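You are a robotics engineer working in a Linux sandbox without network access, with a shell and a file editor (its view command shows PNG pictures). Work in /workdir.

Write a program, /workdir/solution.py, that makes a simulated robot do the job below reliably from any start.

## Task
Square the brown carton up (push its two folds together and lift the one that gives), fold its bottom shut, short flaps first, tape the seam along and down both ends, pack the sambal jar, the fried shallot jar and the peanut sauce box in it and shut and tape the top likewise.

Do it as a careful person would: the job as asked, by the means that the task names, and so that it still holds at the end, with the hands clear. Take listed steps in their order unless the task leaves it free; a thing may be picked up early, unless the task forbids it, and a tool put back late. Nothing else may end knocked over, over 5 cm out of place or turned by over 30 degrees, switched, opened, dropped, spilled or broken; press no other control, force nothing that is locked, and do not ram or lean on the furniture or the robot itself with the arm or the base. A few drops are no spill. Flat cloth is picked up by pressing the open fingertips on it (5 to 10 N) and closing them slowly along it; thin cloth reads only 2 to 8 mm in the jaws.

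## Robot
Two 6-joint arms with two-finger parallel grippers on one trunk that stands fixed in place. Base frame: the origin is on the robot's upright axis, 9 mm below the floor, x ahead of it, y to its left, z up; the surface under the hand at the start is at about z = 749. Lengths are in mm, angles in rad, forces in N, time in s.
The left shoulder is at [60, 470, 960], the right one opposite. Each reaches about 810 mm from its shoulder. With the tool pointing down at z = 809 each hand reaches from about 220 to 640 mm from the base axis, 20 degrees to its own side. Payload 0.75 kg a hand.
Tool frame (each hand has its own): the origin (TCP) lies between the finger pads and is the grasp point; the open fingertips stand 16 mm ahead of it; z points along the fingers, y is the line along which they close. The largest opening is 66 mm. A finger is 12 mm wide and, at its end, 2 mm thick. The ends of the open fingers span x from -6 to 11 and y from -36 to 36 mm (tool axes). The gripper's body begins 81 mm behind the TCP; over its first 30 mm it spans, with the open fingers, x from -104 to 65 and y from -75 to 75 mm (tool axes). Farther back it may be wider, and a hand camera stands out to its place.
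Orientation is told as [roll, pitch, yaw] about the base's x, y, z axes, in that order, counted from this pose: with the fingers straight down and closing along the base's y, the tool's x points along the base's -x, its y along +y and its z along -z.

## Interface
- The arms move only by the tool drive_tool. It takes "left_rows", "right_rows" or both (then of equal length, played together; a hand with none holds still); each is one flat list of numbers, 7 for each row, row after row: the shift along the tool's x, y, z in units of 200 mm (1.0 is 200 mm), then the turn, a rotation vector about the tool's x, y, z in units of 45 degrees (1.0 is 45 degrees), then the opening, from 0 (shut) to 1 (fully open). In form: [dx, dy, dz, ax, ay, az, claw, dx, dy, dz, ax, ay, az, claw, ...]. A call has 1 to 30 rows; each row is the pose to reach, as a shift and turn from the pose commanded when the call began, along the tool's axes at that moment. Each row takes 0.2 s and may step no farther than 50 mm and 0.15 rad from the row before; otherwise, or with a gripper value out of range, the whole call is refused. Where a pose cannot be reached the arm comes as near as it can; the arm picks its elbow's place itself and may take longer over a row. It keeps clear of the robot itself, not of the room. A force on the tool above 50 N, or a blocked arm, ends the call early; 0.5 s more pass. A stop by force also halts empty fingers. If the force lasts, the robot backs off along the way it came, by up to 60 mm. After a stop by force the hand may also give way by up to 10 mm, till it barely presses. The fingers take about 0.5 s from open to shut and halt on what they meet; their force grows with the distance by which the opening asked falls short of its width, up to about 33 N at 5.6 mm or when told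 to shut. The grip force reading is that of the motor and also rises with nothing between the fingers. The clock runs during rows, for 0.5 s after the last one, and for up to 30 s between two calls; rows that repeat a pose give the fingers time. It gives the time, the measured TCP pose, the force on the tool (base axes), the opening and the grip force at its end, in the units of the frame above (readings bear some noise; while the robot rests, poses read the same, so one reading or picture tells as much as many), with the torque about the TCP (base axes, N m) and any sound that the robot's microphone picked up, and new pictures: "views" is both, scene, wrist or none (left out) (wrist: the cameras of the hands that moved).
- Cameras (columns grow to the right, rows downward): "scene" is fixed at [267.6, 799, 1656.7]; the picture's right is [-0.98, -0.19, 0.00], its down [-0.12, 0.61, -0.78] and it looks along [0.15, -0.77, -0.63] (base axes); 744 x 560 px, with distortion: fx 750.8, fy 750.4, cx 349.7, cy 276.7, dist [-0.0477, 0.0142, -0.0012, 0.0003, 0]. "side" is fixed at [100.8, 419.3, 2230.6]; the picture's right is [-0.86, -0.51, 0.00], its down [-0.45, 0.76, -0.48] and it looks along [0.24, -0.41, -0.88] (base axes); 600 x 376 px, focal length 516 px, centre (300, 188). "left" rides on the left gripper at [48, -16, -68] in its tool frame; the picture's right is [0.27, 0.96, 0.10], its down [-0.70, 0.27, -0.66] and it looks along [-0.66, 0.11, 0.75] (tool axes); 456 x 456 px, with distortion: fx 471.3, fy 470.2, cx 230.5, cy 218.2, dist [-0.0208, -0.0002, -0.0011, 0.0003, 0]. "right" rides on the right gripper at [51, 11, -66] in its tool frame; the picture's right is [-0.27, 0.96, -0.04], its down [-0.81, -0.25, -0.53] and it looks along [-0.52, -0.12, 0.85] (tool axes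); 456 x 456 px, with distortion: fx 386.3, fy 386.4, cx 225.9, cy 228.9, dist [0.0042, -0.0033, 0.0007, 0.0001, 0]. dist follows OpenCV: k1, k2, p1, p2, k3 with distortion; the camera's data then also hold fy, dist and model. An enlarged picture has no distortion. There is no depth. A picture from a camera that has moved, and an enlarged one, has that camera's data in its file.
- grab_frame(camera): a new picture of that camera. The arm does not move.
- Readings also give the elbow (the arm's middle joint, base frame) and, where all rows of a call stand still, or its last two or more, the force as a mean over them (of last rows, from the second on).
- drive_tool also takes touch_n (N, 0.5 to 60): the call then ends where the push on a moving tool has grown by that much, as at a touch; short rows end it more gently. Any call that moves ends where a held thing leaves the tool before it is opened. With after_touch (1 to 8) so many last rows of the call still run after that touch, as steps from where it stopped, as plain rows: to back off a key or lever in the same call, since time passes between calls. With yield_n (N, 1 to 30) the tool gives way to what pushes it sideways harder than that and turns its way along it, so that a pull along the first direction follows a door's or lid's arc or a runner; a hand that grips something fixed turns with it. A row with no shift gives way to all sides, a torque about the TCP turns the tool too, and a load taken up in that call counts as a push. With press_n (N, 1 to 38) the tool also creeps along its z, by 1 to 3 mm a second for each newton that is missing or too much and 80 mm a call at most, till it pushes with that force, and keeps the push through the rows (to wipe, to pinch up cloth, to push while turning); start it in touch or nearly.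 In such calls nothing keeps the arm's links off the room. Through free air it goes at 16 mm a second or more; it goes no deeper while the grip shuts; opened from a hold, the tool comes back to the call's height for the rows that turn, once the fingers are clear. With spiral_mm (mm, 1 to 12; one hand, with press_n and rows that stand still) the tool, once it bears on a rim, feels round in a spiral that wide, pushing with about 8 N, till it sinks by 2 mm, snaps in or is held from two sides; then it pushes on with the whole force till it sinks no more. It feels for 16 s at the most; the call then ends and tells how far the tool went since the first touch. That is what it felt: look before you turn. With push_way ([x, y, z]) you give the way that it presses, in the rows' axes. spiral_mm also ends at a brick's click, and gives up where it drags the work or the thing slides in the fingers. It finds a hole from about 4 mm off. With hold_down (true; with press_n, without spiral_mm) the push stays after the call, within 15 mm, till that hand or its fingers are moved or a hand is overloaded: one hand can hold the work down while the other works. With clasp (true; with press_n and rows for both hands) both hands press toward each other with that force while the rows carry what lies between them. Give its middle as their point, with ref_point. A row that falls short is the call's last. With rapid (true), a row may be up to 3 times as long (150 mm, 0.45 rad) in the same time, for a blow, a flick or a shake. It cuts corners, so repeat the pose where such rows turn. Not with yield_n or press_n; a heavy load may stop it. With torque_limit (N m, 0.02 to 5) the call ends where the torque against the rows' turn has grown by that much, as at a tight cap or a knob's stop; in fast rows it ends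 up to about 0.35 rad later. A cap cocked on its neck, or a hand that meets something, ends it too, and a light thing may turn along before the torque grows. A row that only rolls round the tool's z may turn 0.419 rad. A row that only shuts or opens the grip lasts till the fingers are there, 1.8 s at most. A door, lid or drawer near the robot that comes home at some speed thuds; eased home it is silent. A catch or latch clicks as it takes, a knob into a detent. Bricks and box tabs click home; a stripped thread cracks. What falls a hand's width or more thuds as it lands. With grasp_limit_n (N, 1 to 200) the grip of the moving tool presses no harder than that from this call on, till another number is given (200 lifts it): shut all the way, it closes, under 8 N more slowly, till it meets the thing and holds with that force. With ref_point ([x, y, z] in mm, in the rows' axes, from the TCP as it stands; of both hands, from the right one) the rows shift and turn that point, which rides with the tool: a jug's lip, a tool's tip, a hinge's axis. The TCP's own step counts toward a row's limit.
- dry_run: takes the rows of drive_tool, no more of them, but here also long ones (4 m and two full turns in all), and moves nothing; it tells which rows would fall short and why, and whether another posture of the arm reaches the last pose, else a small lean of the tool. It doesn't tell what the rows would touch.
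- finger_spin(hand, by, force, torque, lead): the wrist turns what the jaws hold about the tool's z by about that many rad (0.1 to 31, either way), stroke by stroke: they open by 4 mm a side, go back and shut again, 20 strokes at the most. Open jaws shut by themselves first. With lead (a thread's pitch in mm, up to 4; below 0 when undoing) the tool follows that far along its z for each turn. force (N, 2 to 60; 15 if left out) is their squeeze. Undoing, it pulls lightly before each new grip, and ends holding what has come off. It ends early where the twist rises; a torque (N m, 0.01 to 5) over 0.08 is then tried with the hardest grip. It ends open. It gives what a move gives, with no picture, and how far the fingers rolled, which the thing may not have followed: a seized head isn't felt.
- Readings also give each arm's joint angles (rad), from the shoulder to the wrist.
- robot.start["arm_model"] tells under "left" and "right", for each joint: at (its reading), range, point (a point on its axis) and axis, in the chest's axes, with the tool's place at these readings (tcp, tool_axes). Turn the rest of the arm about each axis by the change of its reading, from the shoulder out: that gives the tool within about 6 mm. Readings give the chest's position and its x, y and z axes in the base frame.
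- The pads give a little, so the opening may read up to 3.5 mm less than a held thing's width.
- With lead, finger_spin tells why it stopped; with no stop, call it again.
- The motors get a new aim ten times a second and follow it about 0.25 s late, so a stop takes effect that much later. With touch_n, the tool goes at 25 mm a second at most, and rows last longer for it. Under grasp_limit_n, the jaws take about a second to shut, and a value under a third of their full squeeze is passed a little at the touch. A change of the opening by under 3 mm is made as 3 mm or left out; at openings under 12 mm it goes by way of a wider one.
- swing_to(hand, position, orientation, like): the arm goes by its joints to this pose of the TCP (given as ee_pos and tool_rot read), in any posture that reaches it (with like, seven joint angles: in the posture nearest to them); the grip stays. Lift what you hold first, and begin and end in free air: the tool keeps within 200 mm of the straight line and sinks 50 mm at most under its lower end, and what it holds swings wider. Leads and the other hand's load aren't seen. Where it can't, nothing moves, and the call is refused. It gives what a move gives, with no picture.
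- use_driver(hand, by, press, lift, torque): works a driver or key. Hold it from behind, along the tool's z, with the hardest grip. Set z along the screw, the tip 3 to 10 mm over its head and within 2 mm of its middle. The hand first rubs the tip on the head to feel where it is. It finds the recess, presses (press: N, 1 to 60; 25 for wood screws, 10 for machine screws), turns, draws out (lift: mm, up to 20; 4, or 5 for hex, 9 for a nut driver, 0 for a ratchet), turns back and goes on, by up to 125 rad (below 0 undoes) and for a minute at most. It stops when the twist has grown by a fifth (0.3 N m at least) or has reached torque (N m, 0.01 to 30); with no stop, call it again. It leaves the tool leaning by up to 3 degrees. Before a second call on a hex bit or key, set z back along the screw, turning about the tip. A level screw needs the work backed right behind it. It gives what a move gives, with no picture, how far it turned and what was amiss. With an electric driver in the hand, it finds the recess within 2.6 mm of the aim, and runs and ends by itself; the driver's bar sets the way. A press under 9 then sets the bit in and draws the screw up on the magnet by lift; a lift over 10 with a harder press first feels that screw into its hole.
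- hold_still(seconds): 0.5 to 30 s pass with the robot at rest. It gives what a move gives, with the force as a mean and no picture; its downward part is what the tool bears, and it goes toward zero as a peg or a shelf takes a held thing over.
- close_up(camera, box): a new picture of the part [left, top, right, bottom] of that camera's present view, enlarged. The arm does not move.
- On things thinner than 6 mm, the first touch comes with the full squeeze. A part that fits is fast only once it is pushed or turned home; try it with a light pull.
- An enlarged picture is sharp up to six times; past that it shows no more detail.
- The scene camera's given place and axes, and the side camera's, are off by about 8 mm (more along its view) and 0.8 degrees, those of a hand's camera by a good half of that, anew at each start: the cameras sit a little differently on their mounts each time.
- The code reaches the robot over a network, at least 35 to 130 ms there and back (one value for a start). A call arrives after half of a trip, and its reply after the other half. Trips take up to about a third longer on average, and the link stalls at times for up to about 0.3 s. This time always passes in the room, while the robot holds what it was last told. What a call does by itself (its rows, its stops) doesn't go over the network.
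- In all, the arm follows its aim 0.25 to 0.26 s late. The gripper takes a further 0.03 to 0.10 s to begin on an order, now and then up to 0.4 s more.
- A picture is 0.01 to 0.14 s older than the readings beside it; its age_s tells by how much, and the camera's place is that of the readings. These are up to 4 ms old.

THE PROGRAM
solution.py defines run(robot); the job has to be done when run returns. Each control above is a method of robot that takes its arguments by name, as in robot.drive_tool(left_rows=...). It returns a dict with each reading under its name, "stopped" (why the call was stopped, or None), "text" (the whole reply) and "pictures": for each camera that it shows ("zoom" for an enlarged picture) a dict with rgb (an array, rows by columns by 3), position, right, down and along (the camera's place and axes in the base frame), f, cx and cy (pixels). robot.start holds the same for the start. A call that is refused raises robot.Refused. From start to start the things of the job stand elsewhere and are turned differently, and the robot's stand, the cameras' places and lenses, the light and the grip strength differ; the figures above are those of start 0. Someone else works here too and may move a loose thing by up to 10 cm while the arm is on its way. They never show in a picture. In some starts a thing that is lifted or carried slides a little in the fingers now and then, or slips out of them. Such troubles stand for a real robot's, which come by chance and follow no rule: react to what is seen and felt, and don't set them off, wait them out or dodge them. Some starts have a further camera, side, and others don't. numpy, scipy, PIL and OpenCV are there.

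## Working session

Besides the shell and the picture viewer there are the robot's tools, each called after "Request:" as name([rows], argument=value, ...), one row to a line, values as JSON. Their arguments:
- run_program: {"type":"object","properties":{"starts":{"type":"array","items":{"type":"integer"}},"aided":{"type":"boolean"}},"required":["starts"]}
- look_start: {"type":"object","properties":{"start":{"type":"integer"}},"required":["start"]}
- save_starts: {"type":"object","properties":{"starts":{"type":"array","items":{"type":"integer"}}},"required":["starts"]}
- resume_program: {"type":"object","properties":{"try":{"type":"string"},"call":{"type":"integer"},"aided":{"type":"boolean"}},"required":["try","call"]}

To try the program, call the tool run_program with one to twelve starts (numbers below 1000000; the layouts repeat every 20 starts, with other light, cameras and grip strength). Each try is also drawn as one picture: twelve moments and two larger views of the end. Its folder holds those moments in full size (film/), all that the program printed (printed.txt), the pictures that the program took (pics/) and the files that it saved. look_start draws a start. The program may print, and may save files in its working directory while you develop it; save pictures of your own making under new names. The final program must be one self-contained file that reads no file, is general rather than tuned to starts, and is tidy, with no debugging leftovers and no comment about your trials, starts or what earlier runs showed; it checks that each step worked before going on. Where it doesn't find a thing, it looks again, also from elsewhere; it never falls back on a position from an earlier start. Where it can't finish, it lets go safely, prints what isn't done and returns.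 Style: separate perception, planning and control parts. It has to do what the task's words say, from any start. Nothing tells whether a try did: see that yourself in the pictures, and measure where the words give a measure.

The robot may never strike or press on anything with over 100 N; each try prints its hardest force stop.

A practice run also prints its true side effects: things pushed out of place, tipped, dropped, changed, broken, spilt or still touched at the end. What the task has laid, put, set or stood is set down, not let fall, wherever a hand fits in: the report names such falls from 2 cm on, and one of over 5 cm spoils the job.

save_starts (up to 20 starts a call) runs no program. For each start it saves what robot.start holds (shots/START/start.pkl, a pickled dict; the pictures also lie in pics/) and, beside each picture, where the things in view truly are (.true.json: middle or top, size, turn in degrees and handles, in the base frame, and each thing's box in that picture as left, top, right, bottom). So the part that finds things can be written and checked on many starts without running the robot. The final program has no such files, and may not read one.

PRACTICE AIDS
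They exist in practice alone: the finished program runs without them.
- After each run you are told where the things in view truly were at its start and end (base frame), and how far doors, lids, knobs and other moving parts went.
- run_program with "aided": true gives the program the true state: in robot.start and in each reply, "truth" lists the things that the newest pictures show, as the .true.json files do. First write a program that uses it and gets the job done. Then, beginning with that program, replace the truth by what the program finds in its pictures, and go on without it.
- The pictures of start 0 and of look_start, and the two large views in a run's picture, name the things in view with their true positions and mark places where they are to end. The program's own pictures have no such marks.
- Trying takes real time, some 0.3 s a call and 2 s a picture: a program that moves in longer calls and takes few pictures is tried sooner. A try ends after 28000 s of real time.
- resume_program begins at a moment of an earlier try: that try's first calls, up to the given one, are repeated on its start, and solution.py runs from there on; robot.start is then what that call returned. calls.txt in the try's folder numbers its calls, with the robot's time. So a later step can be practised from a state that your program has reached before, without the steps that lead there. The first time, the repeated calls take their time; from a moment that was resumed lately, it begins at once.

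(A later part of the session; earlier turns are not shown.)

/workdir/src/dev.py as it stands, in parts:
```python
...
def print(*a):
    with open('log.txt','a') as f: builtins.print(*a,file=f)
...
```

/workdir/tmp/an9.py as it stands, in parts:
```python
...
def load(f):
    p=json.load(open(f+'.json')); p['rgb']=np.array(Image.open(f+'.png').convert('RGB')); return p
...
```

```bash
cd /workdir && cat src/c_control.py src/dev.py b.sh l.sh
```

```text
# ======================================================================================
# Control
# ======================================================================================

class Stopped(Trouble):
    """The robot ended a move by itself."""


@dataclass
class Drive:
    """What one arm has been told."""
    goal: np.ndarray                 # the joint readings wished for
    sent: np.ndarray                 # the pose last commanded
    claw: float = 1.
    way: np.ndarray = field(default_factory=lambda: np.zeros(6))     # each joint's last direction
    trim: np.ndarray = field(default_factory=lambda: np.zeros(6))    # learned from its lag
    push: np.ndarray = field(default_factory=lambda: np.zeros(3))    # force of the fingertips, in N
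    load: tuple = (0., (0, 0, 0))
    held: np.ndarray = None          # spheres that cover what it holds, in the tool's frame


class Rig:
    """Drives both arms along joint paths, making up for their friction and sag."""

    ROW_TIME, MAX_ROWS = .2, 30

    def __init__(self, robot):
        self.robot = robot
        self.reading = robot.start
        self.arms = {h: Arm(h, robot.start) for h in HANDS}
        self.drives = {h: Drive(self.joints(h), self.arms[h].read_pose(self.reading), self.opening(h) / OPENING)
                       for h in HANDS}

    def joints(self, hand):
        return self.arms[hand].read_joints(self.reading)

    def tool(self, hand):
        return self.arms[hand].tool(self.joints(hand))

    def tips(self, hand):
        return apply(self.tool(hand), FINGERTIP * UP)

    def goal(self, hand):
        return self.arms[hand].tool(self.drives[hand].goal)

    def opening(self, hand):
        return float(np.clip(self.reading[hand + "_opening"], 0, OPENING))

    def wait(self, seconds):
        self.reading = self.robot.hold_still(seconds=seconds)

    def _command(self, hand, q):
        """The pose to command so that the joints come to read q."""
        arm, drive = self.arms[hand], self.drives[hand]
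        step = q - drive.goal
        drive.way = np.clip(drive.way + step / .002, -1, 1)
        drive.trim = drive.trim * np.exp(-np.abs(step).max() / .6)
        drive.goal = q
        torque = arm.weight_torque(q, drive.load)
        ahead = drive.way * (arm.FRICTION + arm.LOAD_FRICTION * np.abs(torque)) - arm.SAG * torque + drive.trim
        if drive.push.any():
            ahead += arm.levers(q) @ drive.push / arm.STIFFNESS
        return arm.tool(np.clip(q + ahead, arm.low + .003, arm.high - .003), ideal=True)

    def _send(self, rows, **options):
        """Play rows of (pose, claw) for each hand, splitting steps and calls that are too long."""
        played = {h: [(self.drives[h].sent, None)] for h in rows}
        for row in zip(*rows.values()):
            last = [played[h][-1][0] for h in rows]
            parts = 1 + int(max(max(np.divide(gap(a, b), (48, .145))) for a, (b, _) in zip(last, row)))
            for hand, a, (b, claw) in zip(rows, last, row):
                played[hand] += [(blend(a, b, (i + 1) / parts), claw) for i in range(parts)]
        count = len(next(iter(played.values()))) - 1
        for chunk in np.array_split(np.arange(1, count + 1), -(-count // self.MAX_ROWS)):
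            arguments = {}
            for hand in rows:
                back, flat = inv(self.drives[hand].sent), []
                for pose, claw in (played[hand][i] for i in chunk):
                    step = back @ pose
                    flat += [*(step[:3, 3] / 200), *(logm(step[:3, :3]) / rad(45)), claw]
                    self.drives[hand].sent, self.drives[hand].claw = pose, claw
                arguments[hand + "_rows"] = [float(v) for v in flat]
            self.reading = self.robot.drive_tool(**arguments, **options)
            short = [line for line in self.reading["text"].splitlines() if "out of reach" in line]
            if self.reading["stopped"] or short:
                for hand in rows:
                    self.restart(hand, known=bool(self.reading["stopped"]))
                raise Stopped(self.reading["stopped"] or short[0])

    def restart(self, hand, known=False):
        """Go on from where an arm has come to rest; unless its commanded pose is known to be that, command it anew."""
        arm, drive = self.arms[hand], self.drives[hand]
        drive.goal, drive.sent = self.joints(hand), arm.read_pose(self.reading)
        drive.way, drive.trim, drive.push = np.zeros(6), np.zeros(6), np.zeros(3)
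        if not known:
            drive.sent = self._command(hand, drive.goal)
            try:
                self.reading = self.robot.swing_to(
                    hand=hand, position=drive.sent[:3, 3].tolist(), like=self.reading[hand + "_joint angles"],
                    orientation=Rotation.from_matrix(drive.sent[:3, :3] @ TOOL_DOWN).as_euler("xyz").tolist())
            except self.robot.Refused:
                pass

    def play(self, paths, speed=150., push=None, **options):
        """Move along joint paths (of equal length if both hands move), starting and ending gently.

        On the way, the force with which a hand pushes changes to the one given for it in push.
        """
        effort = 0
        for hand, path in paths.items():
            poses = self.arms[hand].tool(path)
            distance, angle = gap(poses[:-1], poses[1:])
            turn = np.maximum(angle, .6 * np.abs(np.diff(path, axis=0)).max(1))
            effort = np.maximum(effort, np.maximum(distance / speed, turn / min(.65, speed / 180)))
        clock = np.r_[0, np.cumsum(effort + 1e-6)]
        forces = {h: (self.drives[h].push, (push or {}).get(h, self.drives[h].push)) for h in paths}
        count = int(np.ceil(max(clock[-1] / self.ROW_TIME, *(norm(b - a) / 4 for a, b in forces.values())))) + 2
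        pace = np.minimum(np.minimum(np.arange(1, count + 1), np.arange(count, 0, -1)), 3)
        times = np.cumsum(pace) / pace.sum() * clock[-1]
        rows = {h: [] for h in paths}
        for hand, path in paths.items():
            samples = np.array([np.interp(times, clock, column) for column in np.transpose(path)]).T
            for q, force in zip(samples, np.linspace(*forces[hand], count + 1)[1:]):
                self.drives[hand].push = force
                rows[hand].append((self._command(hand, q), self.drives[hand].claw))
        self._send(rows, **options)

    def lines(self, ways):
        """Joint paths of equal length that take each hand straight through its poses."""
        legs = {h: [self.drives[h].goal[None]] for h in ways}
        for poses in zip(*ways.values(), strict=True):
            found = [self.arms[h].follow(legs[h][-1][-1], [pose]) for h, pose in zip(ways, poses)]
            for hand, path in zip(ways, found):
                if path is None:
                    raise Trouble(f"a way of the {hand} hand is out of its reach")
            share = np.linspace(0, 1, max(map(len, found)))[1:]
            for hand, path in zip(ways, found):
                legs[hand].append(np.array([np.interp(share, np.linspace(0, 1, len(path)), c) for c in path.T]).T)
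        return {h: np.concatenate(leg) for h, leg in legs.items()}

    def move(self, ways, speed=100., settle=False, **options):
        """Take each hand straight to a pose, or through a list of poses."""
        self.play(self.lines({h: w if isinstance(w, list) else [w] for h, w in ways.items()}), speed, **options)
        if settle:
            self.settle(*ways)

    def move_by(self, hand, step, speed=100., **options):
        self.move({hand: shift(step) @ self.goal(hand)}, speed, **options)

    def press(self, forces):
        """Change the force with which hands push, where they are."""
        self.play({h: np.array([self.drives[h].goal] * 2) for h in forces}, push=forces)

    def settle(self, *hands, within=1.2):
        """In free air, work off what the joints still lag."""
        for _ in range(4):
            rows = {}
            for hand in hands:
                drive = self.drives[hand]
                distance, angle = gap(self.tool(hand), self.goal(hand))
                if max(distance, 150 * angle) > within:
                    lag = drive.goal - self.joints(hand)
                    off = np.abs(lag) > .0012
                    drive.trim = np.clip(drive.trim + .85 * lag * off, -.05, .05)
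                    drive.way = np.where(off, np.sign(lag), drive.way)
                    rows[hand] = [(self._command(hand, drive.goal), drive.claw)] * 2
            if not rows:
                return
            self._send(rows)

    def grip(self, hand, opening, force=200, rows=6):
        """Set the fingers to an opening (mm), or shut them with a force; gives the opening reached."""
        self._send({hand: [(self.drives[hand].sent, opening / OPENING)] * rows}, grasp_limit_n=force)
        return self.opening(hand)


# ---------------- development helpers ----------------
import pickle, time, sys, os
np.set_printoptions(precision=1, suppress=True, linewidth=200)
import builtins
def print(*a):
    with open('log.txt','a') as f: builtins.print(*a,file=f)
class Tap:
    """wraps the robot: counts calls, keeps the truth"""
    def __init__(s,robot,n=0):
        s._r=robot; s.n=n; s.truth={}; s.start=robot.start; s.Refused=robot.Refused; s._note(robot.start)
    def _note(s,r):
        for t in r.get('truth',[]): s.truth[t['name']]=dict(t,n=s.n)
        odd=[l for l in r['text'].split('\n') if not l.startswith(('left_','right_','chest','time','stops so far','taken')) and 'joints allow' not in l and 'times; it has' not in l and l]
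        if odd: print('  !!',s.n,odd)
    def __getattr__(s,name):
        f=getattr(s._r,name)
        def call(**kw):
            s.n+=1; r=f(**kw); s._note(r); return r
        return call
def state(tap,tag='',more=(),rig=None,hs=HANDS):
    T=tap.truth; o=f'[{tap.n}] {tag}: '
    for n in ('brown carton',)+tuple(more):
        c=T.get(n)
        if c: o+=f"{n.split()[-1]} {[int(x) for x in c['centre']]} yaw {c['yaw']:.0f} tilt {c.get('tilt')}{'*' if c['n']!=tap.n else ''} "
    for n,t in sorted(T.items(),key=lambda x:x[0].split()[::-1]):
        if 'now' in t: o+='' if abs(t['now'])<.5 else ''.join(w[0] for w in n.split()[2:])+f"={t['now']:.0f}{'*' if t['n']!=tap.n else ''} "
    if rig:
        for h in hs: o+=f"|{h[0]} e{rig.tips(h)-apply(rig.goal(h),FINGERTIP*UP)} F{[round(f) for f in rig.reading[h+'_wrist_force']]} o{rig.opening(h):.1f}"
    print(o)
def arms(rig,*hs):
    for h in hs or HANDS:
        T=rig.tool(h); G=rig.goal(h); r=rig.reading
        print('     ',h,'tip',rig.tips(h),'err',T[:3,3]-G[:3,3],'rerr',deg(logm(T[:3,:3]@G[:3,:3].T)),'F',r[h+'_wrist_force'],'open',r[h+'_opening'],r[h+'_finger_force'])
def true_blank(T):
    c=T['brown carton']; O=vec(*c['centre'][:2],c['centre'][2]-1.8); yaw=rad(c['yaw'])
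    O[2]=np.mean([O[2],c['foot_top_z'][0],c['foot_top_z'][1]-3.6])
    if 'brown carton back wall' in T and T['brown carton back wall']['n']==c['n'] and T['brown carton back wall']['now']>150: yaw=heading(vec(*T['brown carton back wall']['pivot'])-O)
    return planar(*(O+70*along(yaw)),yaw)
def save_view(v,name,points=(),scale=1):
    im=v.rgb[...,::-1].copy()
    if len(points): im[v.room==0]=im[v.room==0]*.7+np.array([60,0,0])
    if scale!=1: im=cv2.resize(im,None,fx=scale,fy=scale,interpolation=cv2.INTER_CUBIC)
    for P,col in zip(points,((255,0,0),(0,255,0),(0,0,255))):
        for a in (v.project(P)+.5)*scale-.5:
            if np.abs(a).max()<5000: cv2.circle(im,tuple(np.round(a).astype(int)),1,col,-1)
    cv2.imwrite(name+'.png',im)

UNKNOWN=[Box.spanning((150,-1200,0),(1500,900,850)),Box.spanning((620,-800,0),(1500,400,1040)),Box.spanning((700,-1200,0),(1500,900,2040))]
def dump(robot,rig,cams,**extra):
    d=dict(n=robot.n,start=robot.start,truth=robot.truth,err={h:rig.arms[h].error for h in HANDS},fix=cams.fix,drives={h:vars(rig.drives[h]) for h in HANDS},extra=extra)
    pickle.dump(d,open(f'state{robot.n}.pkl','wb')); print('STATE',robot.n)
def restore(robot,path):
    d=pickle.load(open('/workdir/runs/'+path,'rb')); now=robot.start
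    robot=Tap(robot,d['n']); robot.truth={**d['truth'],**robot.truth}; robot.start=d['start']
    rig=Rig(robot); cams=Cameras(rig,robot.start); rig.reading=now; cams.fix=d['fix']
    for h in HANDS: rig.arms[h].set_error(d['err'][h]); rig.drives[h]=Drive(**d['drives'][h])
    return robot,rig,cams,d['extra']
def prelude(robot):
    robot=Tap(robot); rig=Rig(robot); cams=Cameras(rig,robot.start)
    for h in HANDS: rig.restart(h)
    home={h:rig.arms[h].joints(frame(TOOL_DOWN,(300,s*640,1060))) for h,s in zip(HANDS,(1,-1))}
    def go(h,q): rig.play({h:Space(rig,h,UNKNOWN).route(rig.drives[h].goal,q)},220)
    for h in HANDS: go(h,home[h])
    cams.take('side'); tb=true_blank(robot.truth)
    views=[cams.enlarge(c,tb[:3,3],260) for c in cams.wide]; E=[]
    for h in HANDS:
        vp=viewpoints(cams,Space(rig,h,UNKNOWN),tb[:3,3],(330,560),60,steepest=-.55)
        for q in most_varied(vp,7,home[h]):
            go(h,q); E.append(np.r_[rig.tool(h)[:3,3]-rig.goal(h)[:3,3],deg(rig.joints(h)-q)]); views.append(cams.take(h,6))
        go(h,home[h])
    print('tracking mean',np.mean(E,0),'sd',np.std(E,0))
    pose,good=calibrate(cams,views,tb,vec(.3,.3,.3,.001)); print('calibrated',len(good),len(views))
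    cams.take('side'); dump(robot,rig,cams,blank=pose)
    return robot,rig,cams,dict(blank=pose)
def true_boxes(T,table,skip=()):
    out=[Box.spanning((150,-1200,0),(1500,900,table))]
    for n,t in T.items():
        if n in skip or 'brown' in n or 'size' not in t or 'centre' not in t: continue
        out.append(Box(planar(*t['centre'],rad(t.get('yaw',0))),vec(*t['size'])/2))
    return out
def goto(rig,h,T,boxes,speed=200):
    q=rig.arms[h].joints(T)
    if q is None: raise Trouble(f'{h} no IK')
    rig.play({h:Space(rig,h,boxes).route(rig.drives[h].goal,q)},speed)
#!/bin/bash
cd /workdir; ./mk.sh src/a_geometry.py src/b_kinematics.py src/c_control.py src/d_vision.py src/e_calib.py src/g_route.py src/dev.py "$@"
#!/bin/bash
d=$(ls -d /workdir/runs/* | tail -1); echo $d; cut -c1-${1:-175} $d/log.txt
```

```bash
cd /workdir && cat src/d_vision.py src/e_calib.py
```

```text
# ======================================================================================
# Perception: pictures, edges and model fitting
# ======================================================================================

COLOUR_AXES = np.array([[.33, .33, .33], [1.2, -1.2, 0], [.6, .6, -1.2]], np.float32)


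def camera_pose(picture):
    U, _, V = np.linalg.svd(np.c_[picture["right"], picture["down"], picture["along"]])
    return frame(U @ V, picture["position"])


def sample(image, pixels, mode=cv2.INTER_LINEAR):
    """An image's values at pixels given in an array of any shape; zero outside it."""
    flat = np.asarray(pixels, np.float32).reshape(-1, 2)
    grid = np.resize(flat, (len(flat) // 1024 + 1, 1024, 2))
    values = cv2.remap(image, grid, None, mode).reshape((-1,) + image.shape[2:])
    return values[:len(flat)].reshape(np.shape(pixels)[:-1] + image.shape[2:])


class View:
    """A picture with its camera's lens and pose, and a mask of what the robot leaves clear."""

    def __init__(self, picture, camera, joints=None):
        self.camera, self.joints = camera, joints
        self.rgb = np.ascontiguousarray(picture["rgb"])
        self.focal = vec(picture["f"], picture.get("fy", picture["f"]))
        self.centre = vec(picture["cx"], picture["cy"]) - .5
        self.dist = np.array(picture.get("dist", np.zeros(5)), float)
        self.told = self.pose = camera_pose(picture)
        self.colour = cv2.GaussianBlur(self.rgb.astype(np.float32) @ COLOUR_AXES.T, (0, 0), .6)
        self.set_clear(np.ones(self.rgb.shape[:2], np.uint8))

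    def set_clear(self, clear):
        self.room = cv2.distanceTransform(np.pad(clear, 1), cv2.DIST_L2, 3)[1:-1, 1:-1].copy()

    @property
    def eye(self):
        return self.pose[:3, 3]

    def depth(self, points):
        return (points - self.eye) @ self.pose[:3, 2]

    def pixel_size(self, points):
        return np.maximum(self.depth(points), 1) / self.focal[0]

    def project(self, points):
        d = (points - self.eye) @ self.pose[:3, :3]
        x, y = np.moveaxis(d[..., :2] / np.maximum(d[..., 2:], 1), -1, 0)
        k1, k2, p1, p2, _ = self.dist
        r = x * x + y * y
        near, grow = r < 1, 1 + k1 * np.minimum(r, 1) + k2 * np.minimum(r, 1) ** 2
        return self.centre + self.focal * np.stack([x * grow + near * (2 * p1 * x * y + p2 * (r + 2 * x * x)),
                                                    y * grow + near * (2 * p2 * x * y + p1 * (r + 2 * y * y))], -1)

    def rays(self, pixels):
        flat = (np.reshape(pixels, (-1, 1, 2)) - self.centre) / self.focal
        flat = cv2.undistortPoints(flat, np.eye(3), self.dist).reshape(-1, 2)
        return unit(np.c_[flat, np.ones(len(flat))] @ self.pose[:3, :3].T).reshape(np.shape(pixels)[:-1] + (3,))

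    def on_level(self, pixels, z):
        rays = self.rays(pixels)
        return self.eye + rays * (z - self.eye[2]) / np.minimum(rays[..., 2:], -1e-3)

    def shows(self, points, margin=2.):
        return (sample(self.room, self.project(points)) > margin) & (self.depth(points) > 20)

    def outline(self, points, tangents):
        """Pixels of edge points, and unit normals of the edges there."""
        pixels = self.project(points)
        return pixels, unit(self.project(points + tangents) - pixels)[..., ::-1] * [1, -1]

    def cover(self, mask, centres, radii):
        """Blank in a mask the hull of some spheres."""
        front = self.depth(centres) > 12
        if front.any():
            ring = np.array([self.pose[:3, :3] @ along(a) for a in np.arange(8) * np.pi / 4])
            pixels = self.project(centres[front, None] + radii[front, None, None] * ring).reshape(-1, 2)
            cv2.fillConvexPoly(mask, cv2.convexHull(np.clip(pixels, -8000, 8000).astype(np.int32)), 0)


class Cameras:
    """Takes pictures and gives them their calibrated poses."""

    def __init__(self, rig, start):
        self.rig = rig
        pictures = start["pictures"]
        self.wide = {name: View(pictures[name], name) for name in ("scene", "side") if name in pictures}
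        self.fix = {name: np.zeros(6) for name in self.wide}
        self.lens = {h: View(pictures[h], h) for h in HANDS}
        self.on_tool = {h: inv(rig.arms[h].read_pose(start)) @ self.lens[h].told for h in HANDS}

    def mount(self, hand):
        told, error = self.on_tool[hand], self.rig.arms[hand].mount
        return frame(error[:3, :3] @ told[:3, :3], told[:3, 3] + error[:3, 3])

    def place(self, view):
        """Set a view's pose by the calibration as it stands."""
        if view.camera in HANDS:
            view.pose = self.rig.arms[view.camera].tool(view.joints) @ self.mount(view.camera)
        else:
            view.pose = view.told @ nudge(self.fix[view.camera])
        return view

    def _view(self, picture, camera, margin):
        view = View(picture, camera)
        if camera in HANDS:
            view.joints = self.rig.arms[camera].ideal_joints(view.told @ inv(self.on_tool[camera]),
                                                             self.rig.joints(camera))
        return self.mask_robot(self.place(view), margin)

    def mask_robot(self, view, margin=2.):
        clear = np.ones(view.rgb.shape[:2], np.uint8)
        for hand, arm in self.rig.arms.items():
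            frames = arm.links(self.rig.joints(hand))
            parts = arm.parts(self.rig.opening(hand))
            for link, spheres in parts[-2:] if hand == view.camera else parts:
                view.cover(clear, apply(frames[link], spheres[:, :3]), spheres[:, 3] + margin)
        view.set_clear(clear)
        return view

    def take(self, camera, margin=2.):
        return self._view(self.rig.robot.grab_frame(camera=camera)["pictures"][camera], camera, margin)

    def enlarge(self, camera, point, radius):
        """An enlarged picture of a fixed camera round a point."""
        wide = self.place(self.wide[camera])
        size = vec(*wide.rgb.shape[1::-1])
        half = size / size[1] * np.clip(radius / wide.pixel_size(point), size[1] / 12, size[1] / 2)
        middle = np.clip(wide.project(point), half, size - half)
        box = [int(v) for v in (*(middle - half), *(middle + half))]
        return self._view(self.rig.robot.close_up(camera=camera, box=box)["pictures"]["zoom"], camera, 3.)


def solve(residuals, start, scale, softness, mean=None, rounds=2, trust=.5):
    """Robust least squares with a prior (mean, scale) on the unknowns; gives them and their spread."""
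    mean = start if mean is None else mean
    z, eye = (start - mean) / scale, np.eye(len(start))
    for _ in range(rounds):
        r = residuals(mean + z * scale)
        J = np.array([(residuals(mean + (z + 1e-3 * e) * scale) - r) / 1e-3 for e in eye]).T
        step = 0 * z
        for _ in range(12):
            weight = trust / (1 + ((r + J @ step) / softness) ** 2)
            H = J.T @ (J * weight[:, None]) + eye
            step = np.linalg.solve(H, -J.T @ (weight * r) - z)
        z = z + step
    residuals(mean + z * scale)
    return mean + z * scale, np.sqrt(np.diag(np.linalg.inv(H))) * scale


class Edges:
    """The picture's edges that lie nearest to a model's edge points, within a reach (pixels).

    With innermost, the first strong edge from the model's inside outward is taken instead.
    """

    def __init__(self, view, points, tangents, reach, visible=True, innermost=False, weakest=2.5):
        self.view = view
        pixels, normals = view.outline(points, tangents)
        self.shown = view.shows(points, reach + 1) & visible
        pixels, normals = pixels[self.shown], normals[self.shown]
        offsets = np.arange(-reach - 1, reach + 1.01, .5)
        across = pixels[:, None] + offsets[:, None] * normals[:, None]
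        profile = np.mean([sample(view.colour, across + t * normals[:, None, ::-1] * [1, -1], cv2.INTER_CUBIC)
                           for t in (-3, -1.5, 0, 1.5, 3)], 0)
        slope = norm(profile[:, 2:] - profile[:, :-2])
        before, here, after, offsets = slope[:, :-2], slope[:, 1:-1], slope[:, 2:], offsets[2:-2]
        floor = np.maximum(weakest, (.4 if innermost else .15) * here.max(1, keepdims=True))
        peak = (here >= before) & (here > after) & (here > floor)
        best = (peak if innermost else peak * np.sqrt(here) * np.exp(-2 * (offsets / reach) ** 2)).argmax(1)
        a, b, c = (v[np.arange(len(best)), best] for v in (before, here, after))
        offset = offsets[best] + .25 * (a - c) / np.minimum(a - 2 * b + c, -1e-6)
        found = peak.any(1)
        self.index = np.flatnonzero(self.shown)[found]
        self.normals = normals[found]
        self.pixels = (pixels + normals * offset[:, None])[found]

    def misses(self, points):
        return ((self.view.project(points[self.index]) - self.pixels) * self.normals).sum(1)

    def hits(self, points, within=1.):
        return int((np.abs(self.misses(points)) < within).sum())


class Plan:
    """A level grid of square cells, into which views are redrawn as seen from above."""

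    def __init__(self, middle, half, cell):
        self.cell = cell
        xs, ys = (np.arange(-h, h, cell) for h in half)
        self.points = np.stack(np.broadcast_arrays(xs[None], ys[:, None], 0.), -1) + middle

    def draw(self, view, image):
        return sample(image, view.project(self.points))

    def edge_field(self, view, blur):
        """Edge directions (as doubled angles, of length up to one) in the cells."""
        soften = np.clip(.4 * self.cell / view.pixel_size(self.points.mean((0, 1))), .5, 4)
        colour = np.log(view.rgb.astype(np.float32) + 25) @ COLOUR_AXES.T
        colour = self.draw(view, cv2.GaussianBlur(colour, (0, 0), soften))
        turned = ((cv2.Sobel(colour, -1, 1, 0) + 1j * cv2.Sobel(colour, -1, 0, 1)) ** 2).sum(2) / 16
        size = np.abs(turned) + 1e-9
        shown = cv2.erode(view.shows(self.points).astype(np.uint8), np.ones((3, 3)))
        turned = turned / size * np.clip((np.sqrt(size) - .02) / .08, 0, 1) * shown
        return cv2.GaussianBlur(np.dstack([turned.real, turned.imag]).astype(np.float32), (0, 0), blur / self.cell)

    def match(self, image, pattern, yaws, scales=(1.,)):
        """Best (score, pose, scale) of a pattern: a function of yaw that gives points and their weights."""
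        best = (-np.inf, None, None)
        for yaw, scale in itertools.product(yaws, scales):
            points, weights = pattern(yaw)
            cells = np.round(points[:, :2] * scale / self.cell).astype(int)
            half = np.abs(cells).max(0)
            kernel = np.zeros((2 * half[1] + 1, 2 * half[0] + 1, image.shape[2]), np.float32)
            np.add.at(kernel, (cells[:, 1] + half[1], cells[:, 0] + half[0]), weights)
            score = sum(cv2.filter2D(image[..., c], -1, kernel[..., c], borderType=cv2.BORDER_CONSTANT)
                        for c in range(image.shape[2]))
            row, column = np.unravel_index(score.argmax(), score.shape)
            if score[row, column] / len(points) > best[0]:
                best = (score[row, column] / len(points), planar(*self.points[row, column], yaw), scale)
        return best


def segments(lines, spacing):
    """Points and tangents along straight lines."""
    points, tangents = [], []
    for a, b in np.asarray(lines, float):
        count = max(1, int(norm(b - a) / spacing))
        points.append(a + (b - a) * ((np.arange(count) + .5) / count)[:, None])
        tangents.append(np.tile(unit(b - a), (count, 1)))
    return np.concatenate(points), np.concatenate(tangents)


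def edge_pattern(points, tangents):
    def pattern(yaw):
        doubled = 2 * (np.arctan2(tangents[:, 1], tangents[:, 0]) + yaw + np.pi / 2)
        return apply(spin(2, yaw), points), np.c_[np.cos(doubled), np.sin(doubled)]
    return pattern


# ======================================================================================
# Perception: the flat carton, and calibration of arms and cameras on it
# ======================================================================================

class Blank:
    """The flat carton's upper outline. Its frame lies on the table under its middle, with x
    from the short panel's fold to the long panel's."""

    TOP, HALF = 12., vec(170.5, 119.3)

    def __init__(self):
        def short(x, y):
            return x, y, 7.2 + .035 * (x + 170)

        def long(x, y):
            return x, y, self.TOP

        lines = [(short(-170.3, -42), short(-170.3, 42)), (long(170.5, 46), long(170.5, -46))]
        for corners in ([short(-167.2, 46), short(-167.2, 115.3), short(-32.8, 115.3), short(-32.8, 48)],
                        [long(-27.3, 50), long(-27.3, 119.3), long(167.2, 119.3), long(167.2, 50)]):
            mirrored = [(x, -y, z) for x, y, z in corners[::-1]]
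            lines += [*itertools.pairwise(corners), *itertools.pairwise(mirrored)]
        self.points, self.tangents = segments(lines, 6)

    def edges(self, view, pose, reach):
        return Edges(view, apply(pose, self.points), self.tangents @ pose[:3, :3].T, reach, innermost=True)

    def agreement(self, view, pose):
        """How many outline points lie on edges of a view, and what share of those shown."""
        edges = self.edges(view, pose, 2.5)
        hits = edges.hits(apply(pose, self.points))
        return hits, hits / max(1, edges.shown.sum())

    def search(self, view, middle, half, yaws, scales, blur):
        """Pixels of the outline's best match in a view, with the pose that it has there."""
        plan = Plan(middle + self.TOP * UP, half, 4.)
        _, pose, scale = plan.match(plan.edge_field(view, blur), edge_pattern(self.points, self.tangents), yaws, scales)
        pose = shift(-self.TOP * UP) @ pose
        return view.project(apply(pose, self.points * [scale, scale, 1])), pose

    def sight(self, view, pose, doubt):
        """Shift and turn a view until the carton at this pose lies on its edges; tells whether it does."""
        told, points, error = view.pose, apply(pose, self.points), np.zeros(6)

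        def moved(v):
            view.pose = told @ nudge(v)
            return view

        for span, blur in ((12, 6), (4, 3.5)):
            pixels, _ = self.search(view, pose[:3, 3], (340, 340), heading(pose[:, 0]) + rad(np.linspace(-span, span, 9)),
                                    (.94, .97, 1., 1.03, 1.06), blur)
            error, _ = solve(lambda v: (moved(v).project(points) - pixels).ravel(), error, doubt, 30,
                             mean=np.zeros(6), rounds=3, trust=.005)
        for reach in (10, 7, 5, 3):
            edges = self.edges(view, pose, reach)
            error, _ = solve(lambda v: moved(v) and edges.misses(points), error, doubt, reach / 6, mean=np.zeros(6))
        hits, share = self.agreement(view, pose)
        return hits > 70 and share > .6 and np.abs(error / doubt).max() < 4.5


BLANK = Blank()
FIXED_DOUBT = vec(8, 8, 14, .014, .014, .014)
HAND_DOUBT = vec(10, 10, 10, .06, .06, .06)


def find_blank(view, table):
    """Rough pose of the flat carton anywhere before the robot, or None."""
    told = view.pose
    _, pose = BLANK.search(view, vec(450, -150, table), (420, 640), rad(np.arange(0, 360, 3)), (1.,), 5)
    seen = BLANK.sight(view, pose, HAND_DOUBT)
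    view.pose = told
    return pose if seen else None


def calibrate(cameras, views, pose, pose_doubt=vec(25, 25, 15, .05)):
    """Fit the errors of both arms and of the fixed cameras, and the flat carton's pose, to views of it.

    Gives that pose and the views that agree with the result.
    """
    arms, fixed = cameras.rig.arms, list(cameras.fix)
    scales = [pose_doubt, *[Arm.ERROR_SCALE] * 2, *[FIXED_DOUBT] * len(fixed)]
    scale, cuts = np.concatenate(scales), np.cumsum([len(s) for s in scales])[:-1]

    def adopt(unknowns):
        change, *errors = np.split(unknowns, cuts)
        for hand, error in zip(HANDS, errors):
            arms[hand].set_error(error)
        cameras.fix.update(zip(fixed, errors[2:]))
        return pose @ planar(*change)

    def fit(unknowns, found, softness):
        def misses(v):
            points = apply(adopt(v), BLANK.points)
            return np.concatenate([cameras.place(e.view) and e.misses(points) for e in found])
        return solve(misses, unknowns, scale, softness, mean=0 * scale)[0]

    unknowns, good = 0 * scale, []
    for _ in range(3):
        now = adopt(unknowns)
        good = [v for v in views if cameras.place(v) in good or BLANK.sight(v, now, HAND_DOUBT)]
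        if not good:
            break
        found = [BLANK.edges(v, now, 3) for v in good]
        for softness in (20, 3, .7):
            unknowns = fit(unknowns, found, softness)
        good = [v for v in views if BLANK.agreement(cameras.place(v), adopt(unknowns))[1] > .5]
        if len(good) == len(views):
            break
    if good:
        unknowns = fit(unknowns, [BLANK.edges(v, adopt(unknowns), 2.5) for v in good], .4)
    return adopt(unknowns), good
```

```bash
cd /workdir && cat src/g_route.py exp/lib1.py exp/e13.py exp/e14.py exp/e4.py; cat runs/020*/log.txt runs/021*/log.txt
```

```text
# ======================================================================================
# Planning: clearance and routes through free air
# ======================================================================================

ROOM = [Box.spanning((-400, -700, 0), (182, 700, 838)),          # the robot's own trunk
        Box.spanning((-900, -2000, 0), (-130, 2000, 3000)),
        Box.spanning((-900, -2000, 1480), (2000, 2000, 3000)),
        Box.spanning((-900, -2000, 0), (2000, -870, 3000)),
        Box.spanning((-900, 870, 0), (2000, 2000, 3000))]


class Space:
    """What one arm has to keep clear of: boxes, and the other arm in a posture."""

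    ARM_GAP = 15.

    def __init__(self, rig, hand, boxes, other=None, opening=None, held=None):
        self.arm, drive, rest = rig.arms[hand], rig.drives[hand], rig.drives[OTHER[hand]]
        self.boxes = ROOM + list(boxes)
        self.opening = rig.opening(hand) if opening is None else opening
        self.held = drive.held if held is None else held
        centres, radii = rig.arms[OTHER[hand]].spheres(rest.goal if other is None else other,
                                                       rig.opening(OTHER[hand]), rest.held)
        self.other = centres[0], radii + self.ARM_GAP

    def clearances(self, postures):
        """For each posture, how far each of the arm's spheres is from anything."""
        centres, radii = self.arm.spheres(postures, self.opening, self.held)
        others, sizes = self.other
        square = (centres ** 2).sum(-1)[..., None] - 2 * centres @ others.T + (others ** 2).sum(-1)
        nearest = (np.sqrt(np.maximum(square, 0)) - sizes).min(-1)
        for box in self.boxes:
            nearest = np.minimum(nearest, box.distance(centres))
        return nearest - radii

    def clearance(self, postures):
        return self.clearances(postures).min()

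    def route(self, start, goal, margin=25.):
        """A joint path that keeps the margin, or near its ends as much as they have themselves."""
        ends = np.array([start, goal])
        at_ends = self.clearances(ends)
        places = self.arm.spheres(ends, self.opening, self.held)[0]
        weights = vec(600, 600, 450, 250, 300, 150) + (0 if self.held is None else 100)

        def line(a, b):
            return np.linspace(a, b, int(norm((b - a) * weights) / 22) + 2)

        def free(a, b):
            path = line(a, b)
            for postures in (path[4::8], path):
                if len(postures):
                    centres = self.arm.spheres(postures, self.opening, self.held)[0]
                    need = np.minimum(*(c - 1.5 + .2 * norm(centres - p) for c, p in zip(at_ends, places)))
                    if (self.clearances(postures) < np.minimum(need, margin)).any():
                        return False
                    if not self.arm.unfolded(postures).all():
                        return False
            return True

        corners = [start, goal] if free(start, goal) else self._search(start, goal, free, weights)
        return np.concatenate([line(a, b) for a, b in itertools.pairwise(corners)])

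    def _search(self, start, goal, free, weights):
        """Corners of a free path, from two random trees grown toward each other."""
        random = np.random.default_rng(0)
        spread = vec(.5, .7, .7, .8, .7, .6)
        low = np.maximum(np.minimum(start, goal) - spread, np.maximum(self.arm.low + .05, [-9, -9, .4, -9, -9, -9]))
        high = np.minimum(np.maximum(start, goal) + spread, self.arm.high - .05)
        low[4] = max(low[4], min(.25, start[4], goal[4]))
        trees = [[[start]], [[goal]]]
        for tree in trees:
            pose = self.arm.tool(tree[0][0])
            for away, distance in itertools.product((UP, -pose[:3, 2]), (50, 120)):
                q = self.arm.joints(shift(distance * away) @ pose, tree[0][0])
                if q is not None and free(tree[0][0], q):
                    tree.append(tree[0] + [q])

        def nearest(tree, q):
            return min(tree, key=lambda branch: norm((branch[-1] - q) * weights))

        for turn in range(2500):
            target = random.uniform(low, high)
            branch = nearest(trees[turn % 2], target)
            q = branch[-1] + (target - branch[-1]) * min(1, random.uniform(40, 300) / norm((target - branch[-1]) * weights))
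            if not free(branch[-1], q):
                continue
            trees[turn % 2].append(branch + [q])
            meeting = nearest(trees[1 - turn % 2], q)
            if free(q, meeting[-1]):
                corners = (branch + [q] + meeting[::-1])[::-1 if turn % 2 else 1]
                for _ in range(50):
                    (i, a), (j, b) = (divmod(t, 1) for t in np.sort(random.uniform(0, len(corners) - 1, 2)))
                    i, j = int(i), int(j)
                    a, b = (corners[k] + t * (corners[k + 1] - corners[k]) for k, t in ((i, a), (j, b)))
                    if i < j and free(a, b):
                        corners = corners[:i + 1] + [a, b] + corners[j + 1:]
                return corners
        raise Trouble(f"the {self.arm.hand} arm finds no free way")


def viewpoints(cameras, space, target, distances, count, seed=0, steepest=-.6):
    """Random free postures in which a hand's camera looks at a point from above."""
    random, arm, found = np.random.default_rng(seed), space.arm, []
    back = inv(cameras.mount(arm.hand))
    for _ in range(60 * count):
        ray = unit(random.normal(size=3))
        if ray[2] > steepest:
            continue
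        camera = frame(aim(ray, x=random.normal(size=3)), target - random.uniform(*distances) * ray)
        q = arm.joints(camera @ spin(0, -.1) @ back)
        if q is not None and arm.leeway(q) > .12 and abs(q[3]) < 1.7 and abs(q[5]) < 2.2 \
                and arm.unfolded(q) and space.clearance(q) > 45:
            found.append(q)
            if len(found) == count:
                break
    return np.reshape(found, (-1, 6))


def most_varied(postures, count, first):
    """Some postures that differ most from each other, in an order that keeps the ways short."""
    weights = vec(1.5, 1.5, 1.5, 1, 1.5, .7)
    chosen = list(postures[:1])
    while len(chosen) < min(count, len(postures)):
        chosen.append(max(postures, key=lambda q: norm((np.array(chosen) - q) * weights).min()))
    tour = [first]
    while chosen:
        tour.append(chosen.pop(int(np.argmin(norm(np.array(chosen) - tour[-1])))))
    return tour[1:]

GOODS=('fried shallot jar','sambal jar','peanut sauce box')
def down(yaw): return spin(2,yaw)[:3,:3]@TOOL_DOWN
def true_move(robot,rig,name,to,table,h='left',toyaw=0.):
    t=robot.truth[name]; top=t['foot_top_z'][1]; yaw=wrap(rad(t['yaw']),np.pi) if 'box' in name else 0.
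    boxes=true_boxes(robot.truth,table); G=tips_at(vec(*t['centre'][:2],top-(22 if 'box' in name else 14)),down(yaw))
    goto(rig,h,shift(0,0,60)@G,boxes); rig.settle(h); rig.move({h:G},60); rig.grip(h,0,15); state(robot,'grip',(name,),rig,[h])
    P=frame(down(toyaw),(*to,G[2,3]+1))
    rig.move({h:[shift(0,0,110)@G,shift(0,0,110)@P,shift(0,0,15)@P]},150); rig.move({h:P},40); rig.grip(h,66); rig.move_by(h,90*UP); state(robot,'set',(name,))
def drag(robot,rig,goal,table,h='right',at=vec(0,0,0),f=8):
    B=true_blank(robot.truth); rel=tips_at(at+10*UP,aim(-UP,y=-X))
    boxes=true_boxes(robot.truth,table); goto(rig,h,shift(0,0,40)@B@rel,boxes); rig.settle(h); rig.move({h:B@rel},40); rig.press({h:-f*UP}); state(robot,'pressed',rig=rig,hs=[h])
    rig.move({h:goal@rel},60); state(robot,'dragged',rig=rig,hs=[h]); rig.press({h:0*UP}); rig.move_by(h,60*UP); state(robot,'off')
ROLLER=vec(141.5,-49.5,29)
def gun_pose(centre,travel,alpha):
    z=np.cross(UP,travel); R=np.c_[-UP,-travel,z]@spin(2,-rad(alpha))[:3,:3]
    return frame(R,centre-R@ROLLER)
def gun_err(robot,rig,grasp,tag=''):
    g=robot.truth['red tape gun']; G=rig.tool('right')@inv(grasp)
    print(f"   gun {tag}{'*' if g['n']!=robot.n else ''} centre",apply(inv(G),g['centre'])-[0,0,29],'handle',apply(inv(G),g['handles'][0])-[-93,-18.5,29],'tilt',g['tilt'],'open',rig.opening('right'),rig.reading['right_finger_force'],'M',rig.reading['right_moment'])
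def take_gun(robot,rig,cams,table,x=-45,z=12,tilt=0):
    g=robot.truth['red tape gun']; G=planar(*g['centre'][:2],table,rad(g['yaw'])); h='right'
    grasp=tips_at(vec(x,-18,z),aim(lean(X,rad(tilt)),y=Y)); boxes=true_boxes(robot.truth,table)
    goto(rig,h,shift(0,0,70)@G@grasp,boxes); rig.grip(h,45); rig.settle(h); rig.move({h:G@grasp},50); rig.grip(h,0,200); gun_err(robot,rig,grasp,'gripped')
    rig.drives[h].load=(.3,apply(inv(grasp),(25,0,29)))
    rig.move_by(h,100*UP,60); gun_err(robot,rig,grasp,'lifted'); state(robot,rig=rig,hs=[h])
    return G,grasp
def run(robot):
    robot,rig,cams,x=restore(robot,'015_start11/state73.pkl'); table=x['blank'][2,3]; cams.take('side')
    B=true_blank(robot.truth); u,v=B[:3,0],B[:3,1]; boxes=true_boxes(robot.truth,table)
    P=lambda a,b,c: apply(B,(a-70,b,c))
    def S(a,z,l):
        R=aim(lean(-u,rad(l)),x=-v); return tips_at(P(a,0,z)-33*R[:,1]*np.sign(R[:,1]@u),R)
    def L(l,z=0):
        R=aim(lean(u,rad(l)),x=-u); return tips_at(P(-114,0,z)-6*R[:,0],R)
    goto(rig,'left',L(24,40),boxes); goto(rig,'right',S(250,40,45),boxes); rig.settle(*HANDS)
    rig.move({'left':L(24),'right':S(250,7.5,45)},40); rig.press({'left':-10*UP})
    rig.move({'right':S(234,7.5,45)},30); state(robot,'touch',rig=rig)
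    a0=94+(rig.tool('right')-rig.goal('right'))[:3,3]@u
    A=lambda t,l: S(a0+140*np.cos(rad(t)),2.6+140*np.sin(rad(t)),l)
    for t,f in ((3,10),(6,14),(12,13),(20,9),(32,5)):
        rig.move({'right':A(t,45)},40,push={'right':-f*u}); state(robot,f'{t},{f}',rig=rig,hs=['right'])
    for t,f,l,ll in ((50,3,35,32),(70,2,22,42),(85,2,12,50),(98,2,5,50)):
        rig.move({'right':A(t,l),'left':L(ll)},50,push={'right':-f*u,'left':-4*UP}); state(robot,f'{t},{f}',rig=rig)
    rig.move({'right':A(98,0)},50,push={'right':-2*u-10*UP}); state(robot,f'press',rig=rig)
    save_view(cams.enlarge('scene',P(30,0,60),220),f'a0'); cams.take('side')
    rig.press({'left':0*u}); rig.move_by('left',-130*u+100*UP); state(robot,'left off',rig=rig,hs=['right']); dump(robot,rig,cams,**x,B=B,a0=a0)
    t0=98
    for top in (130,140,150):
        rig.move({'right':[A(t,0) for t in np.linspace(t0,top,6)[1:]]},50,push={'right':-4*UP-1*u}); state(robot,f'over {top}',rig=rig,hs=['right'])
        if top==130: save_view(cams.enlarge('scene',P(30,0,60),220),f'a1'); cams.take('side')
        rig.move({'right':[A(t,0) for t in np.linspace(top,95,6)]},50,push={'right':-2*UP}); state(robot,f'  95',rig=rig,hs=['right'])
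        rig.move({'right':shift(20*UP)@A(92,0)},50,push={'right':0*UP}); state(robot,'released'); dump(robot,rig,cams,**x,B=B,a0=a0)
        rig.wait(20); state(robot,'20s')
        t0=180-robot.truth['brown carton back wall']['now']
        if t0<78 or t0>95: break
        B=true_blank(robot.truth); a0=90
        rig.move({'right':[shift(20*UP)@A(t0,0),shift(4*UP)@A(t0,0)]},50); rig.press({'right':-14*UP-2*u})
def run(robot):
    robot,rig,cams,x=restore(robot,'020_start11/state93.pkl'); table=x['blank'][2,3]; cams.take('side')
    B=x.pop('B'); a0=x.pop('a0'); u,v=B[:3,0],B[:3,1]
    P=lambda a,b,c: apply(B,(a-70,b,c))
    def S(a,z,l):
        R=aim(lean(v,rad(l)),x=-v); return tips_at(P(a,0,z)-33*R[:,1]*np.sign(R[:,1]@u),R)
    A=lambda t,l=20: S(a0+140*np.cos(rad(t)),7+140*np.sin(rad(t)),l)
    t0=100
    for top in (125,135,145,155):
        rig.move({'right':[A(t) for t in np.linspace(t0,top,4)[1:]]},50,push={'right':-4*UP-1*u}); state(robot,f'over {top}',rig=rig,hs=['right'])
        rig.move({'right':[A(t) for t in np.linspace(top,100,6)]},50,push={'right':-2*UP}); state(robot,f'  100',rig=rig,hs=['right'])
        rig.move({'right':shift(20*UP)@A(92)},50,push={'right':0*UP}); state(robot,'released'); dump(robot,rig,cams,**x)
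        rig.wait(20); state(robot,'20s')
        t0=180-robot.truth['brown carton back wall']['now']
        if t0<76 or t0>95: break
        B=true_blank(robot.truth); a0=90
        rig.move({'right':[shift(20*UP)@A(t0),shift(2*UP)@A(t0)]},50); rig.press({'right':-14*UP-3*u})
def run(robot):
    robot=Tap(robot); rig=Rig(robot); cams=Cameras(rig,robot.start); t0=time.time()
    unknown=[Box.spanning((150,-1200,0),(1500,900,850)),Box.spanning((620,-800,0),(1500,400,1040)),Box.spanning((700,-1200,0),(1500,900,2040))]
    home={h:rig.arms[h].joints(frame(TOOL_DOWN,(300,s*640,1060))) for h,s in zip(HANDS,(1,-1))}
    def go(h,q): rig.play({h:Space(rig,h,unknown).route(rig.drives[h].goal,q)},220)
    for h in HANDS: go(h,home[h]); arms(rig,h)
    views=[cams.take(c) for c in cams.wide]
    poses=[find_blank(v,741) for v in views]; tb=true_blank(robot.truth)
    for p in poses: print('found',None if p is None else (p[:3,3]-tb[:3,3],deg(heading(p[:,0])-heading(tb[:,0]))),time.time()-t0)
    pose=[p for p in poses if p is not None][0]
    views=[cams.enlarge(c,pose[:3,3],260) for c in cams.wide]
    for h in HANDS:
        vp=viewpoints(cams,Space(rig,h,unknown),pose[:3,3],(330,560),60,steepest=-.55); print(h,len(vp),time.time()-t0)
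        for q in most_varied(vp,7,home[h]):
            go(h,q); arms(rig,h); views.append(cams.take(h,6))
        n=robot.n; rig.settle(h); print('settle',robot.n-n); arms(rig,h)
        go(h,home[h])
    print(time.time()-t0)
    pose,good=calibrate(cams,views,pose); print(time.time()-t0,len(good),len(views))
    print('pose',pose[:3,3]-tb[:3,3],deg(heading(pose[:,0])-heading(tb[:,0])))
    for h in HANDS: e=rig.arms[h].error; print(h,deg(e[:6]),e[6:9],deg(e[9:12]),e[12:15],deg(e[15:18]),e[18:20],deg(e[20:]))
    print([(v.camera,*np.round(BLANK.agreement(cams.place(v),pose),2).tolist()) for v in views])
    for i,v in enumerate(views): save_view(v,f'v{i:02}',[apply(pose,BLANK.points)])
[79] touch: carton [412, 2, 749] yaw -81 tilt 0 bw=178 lw=2 |l e[-0.7 -0.7  0.8] F[0, 1, 12] o65.4|r e[ 1.5 -0.7 -0.6] F[-6, -3, 4] o66.0
[80] 3,10: carton [412, 5, 750] yaw -81 tilt 0 bw=177 lw=3 |r e[-2.9  3.4  0.1] F[5, -10, -7] o66.0
[81] 6,14: carton [412, 5, 750] yaw -81 tilt 0 bw=174 lw=6 |r e[-3.   3.5 -0.1] F[12, -15, -7] o66.0
[82] 12,13: carton [412, 5, 750] yaw -81 tilt 0 bw=168 lw=12 |r e[-3.3  3.3  1.1] F[10, -14, -5] o66.0
[83] 20,9: carton [412, 5, 750] yaw -81 tilt 0 bw=159 lw=21 |r e[-2.9  4.   2.4] F[1, -11, -3] o66.0
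[84] 32,5: carton [412, 5, 750] yaw -81 tilt 0 bw=148 lw=32 |r e[-2.9  2.2  0.9] F[0, -6, -6] o66.0
[85] 50,3: carton [413, 6, 752] yaw -81 tilt 0 bw=130 lw=50 |l e[-0.6  1.3  1.4] F[5, -5, -1] o65.8|r e[-1.5  2.2  1.3] F[-1, -5, -4] o66.0
[86] 70,2: carton [413, 7, 752] yaw -81 tilt 1 bw=110 lw=70 |l e[-0.1  2.4  1.8] F[-1, 4, 13] o65.6|r e[-0.9  2.   0.4] F[-10, -9, -1] o66.0
[87] 85,2: carton [413, 9, 753] yaw -81 tilt 2 bw=96 lw=84 |l e[0.4 2.8 2.1] F[-4, 6, 15] o66.0|r e[-0.7  0.7  0.6] F[-9, -11, 0] o66.0
[88] 98,2: carton [413, 9, 753] yaw -81 tilt 2 bw=82 lw=98 |l e[0.4 2.9 2.1] F[-4, 6, 14] o66.0|r e[-1.6  2.6  1.9] F[-10, -15, -1] o66.0
[89] press: carton [413, 9, 753] yaw -81 tilt 2 bw=79 lw=101 |l e[0.4 2.8 2.1] F[-4, 5, 15] o66.0|r e[-1.9  8.3  6.1] F[-6, -10, 9] o66.0
[93] left off: carton [411, 8, 749] yaw -81 tilt 0 bw=80 lw=100 rw=100 |r e[-4.2  9.6  3.4] F[-7, -10, 8] o66.0
STATE 93
[95] over 125: carton [411, 8, 749] yaw -81 tilt 0 bw=55 lw=125 rw=125 |r e[-4.5  5.8  2.9] F[-7, -12, 4] o66.0
[96]   100: carton [411, 7, 749] yaw -81 tilt 0 bw=80 lw=100 rw=100 |r e[-3.   3.7  3.6] F[6, 13, 2] o66.0
[97] released: carton [412, 8, 749] yaw -81 tilt 0 bw=112 lw=68 rw=68 
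STATE 97
[98] 20s: carton [412, 8, 749] yaw -81 tilt 0 bw=112 lw=68 rw=68 
```

View /workdir/start0/pics/000_scene.png

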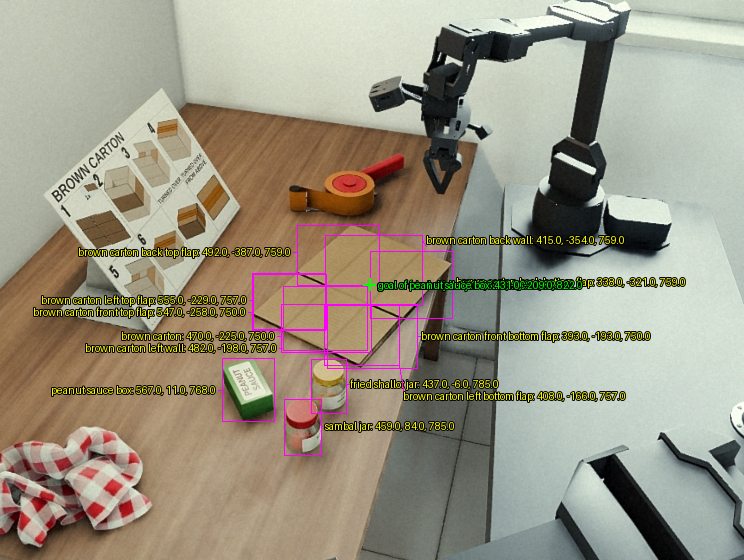

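```bash
cd /workdir && ls shots/11 shots/11/pics runs/ && python3 -c "
import json
for t in json.load(open('shots/11/pics/000_side.true.json')): print(t)
" | cut -c1-520; ls runs/002*/ runs/003*/ runs/003*/pics | head -60
```

```text
runs/:
002_start9
003_start7
004_start1
005_start11
005_start23
005_start3
006_start0
007_start14
007_start3
008_start3
009_start3
010_start11
011_start11
012_start16
012_start19
012_start36
013_start11
014_start11
015_start11
016_start11
017_start11
018_start11
019_start11
020_start11
021_start11

shots/11:
pics
start.pkl

shots/11/pics:
000_left.json
000_left.png
000_left.true.json
000_right.json
000_right.png
000_right.true.json
000_scene.json
000_scene.png
000_scene.true.json
000_side.json
000_side.png
000_side.true.json
time_s
things
runs/002_start9/:
calls.txt
film
film.png
pics
printed.txt
solution.py
z_carton.png
z_cedge.png
z_gun.png
z_jars.png
z_leaf.png

runs/003_start7/:
calls.txt
film
film.png
pics
printed.txt
solution.py

runs/003_start7/pics:
000_left.json
000_left.png
000_right.json
000_right.png
000_scene.json
000_scene.png
000_side.json
000_side.png
003_right.json
003_right.png
004_right.json
004_right.png
006_right.json
006_right.png
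007_right.json
007_right.png
009_right.json
009_right.png
010_right.json
010_right.png
```

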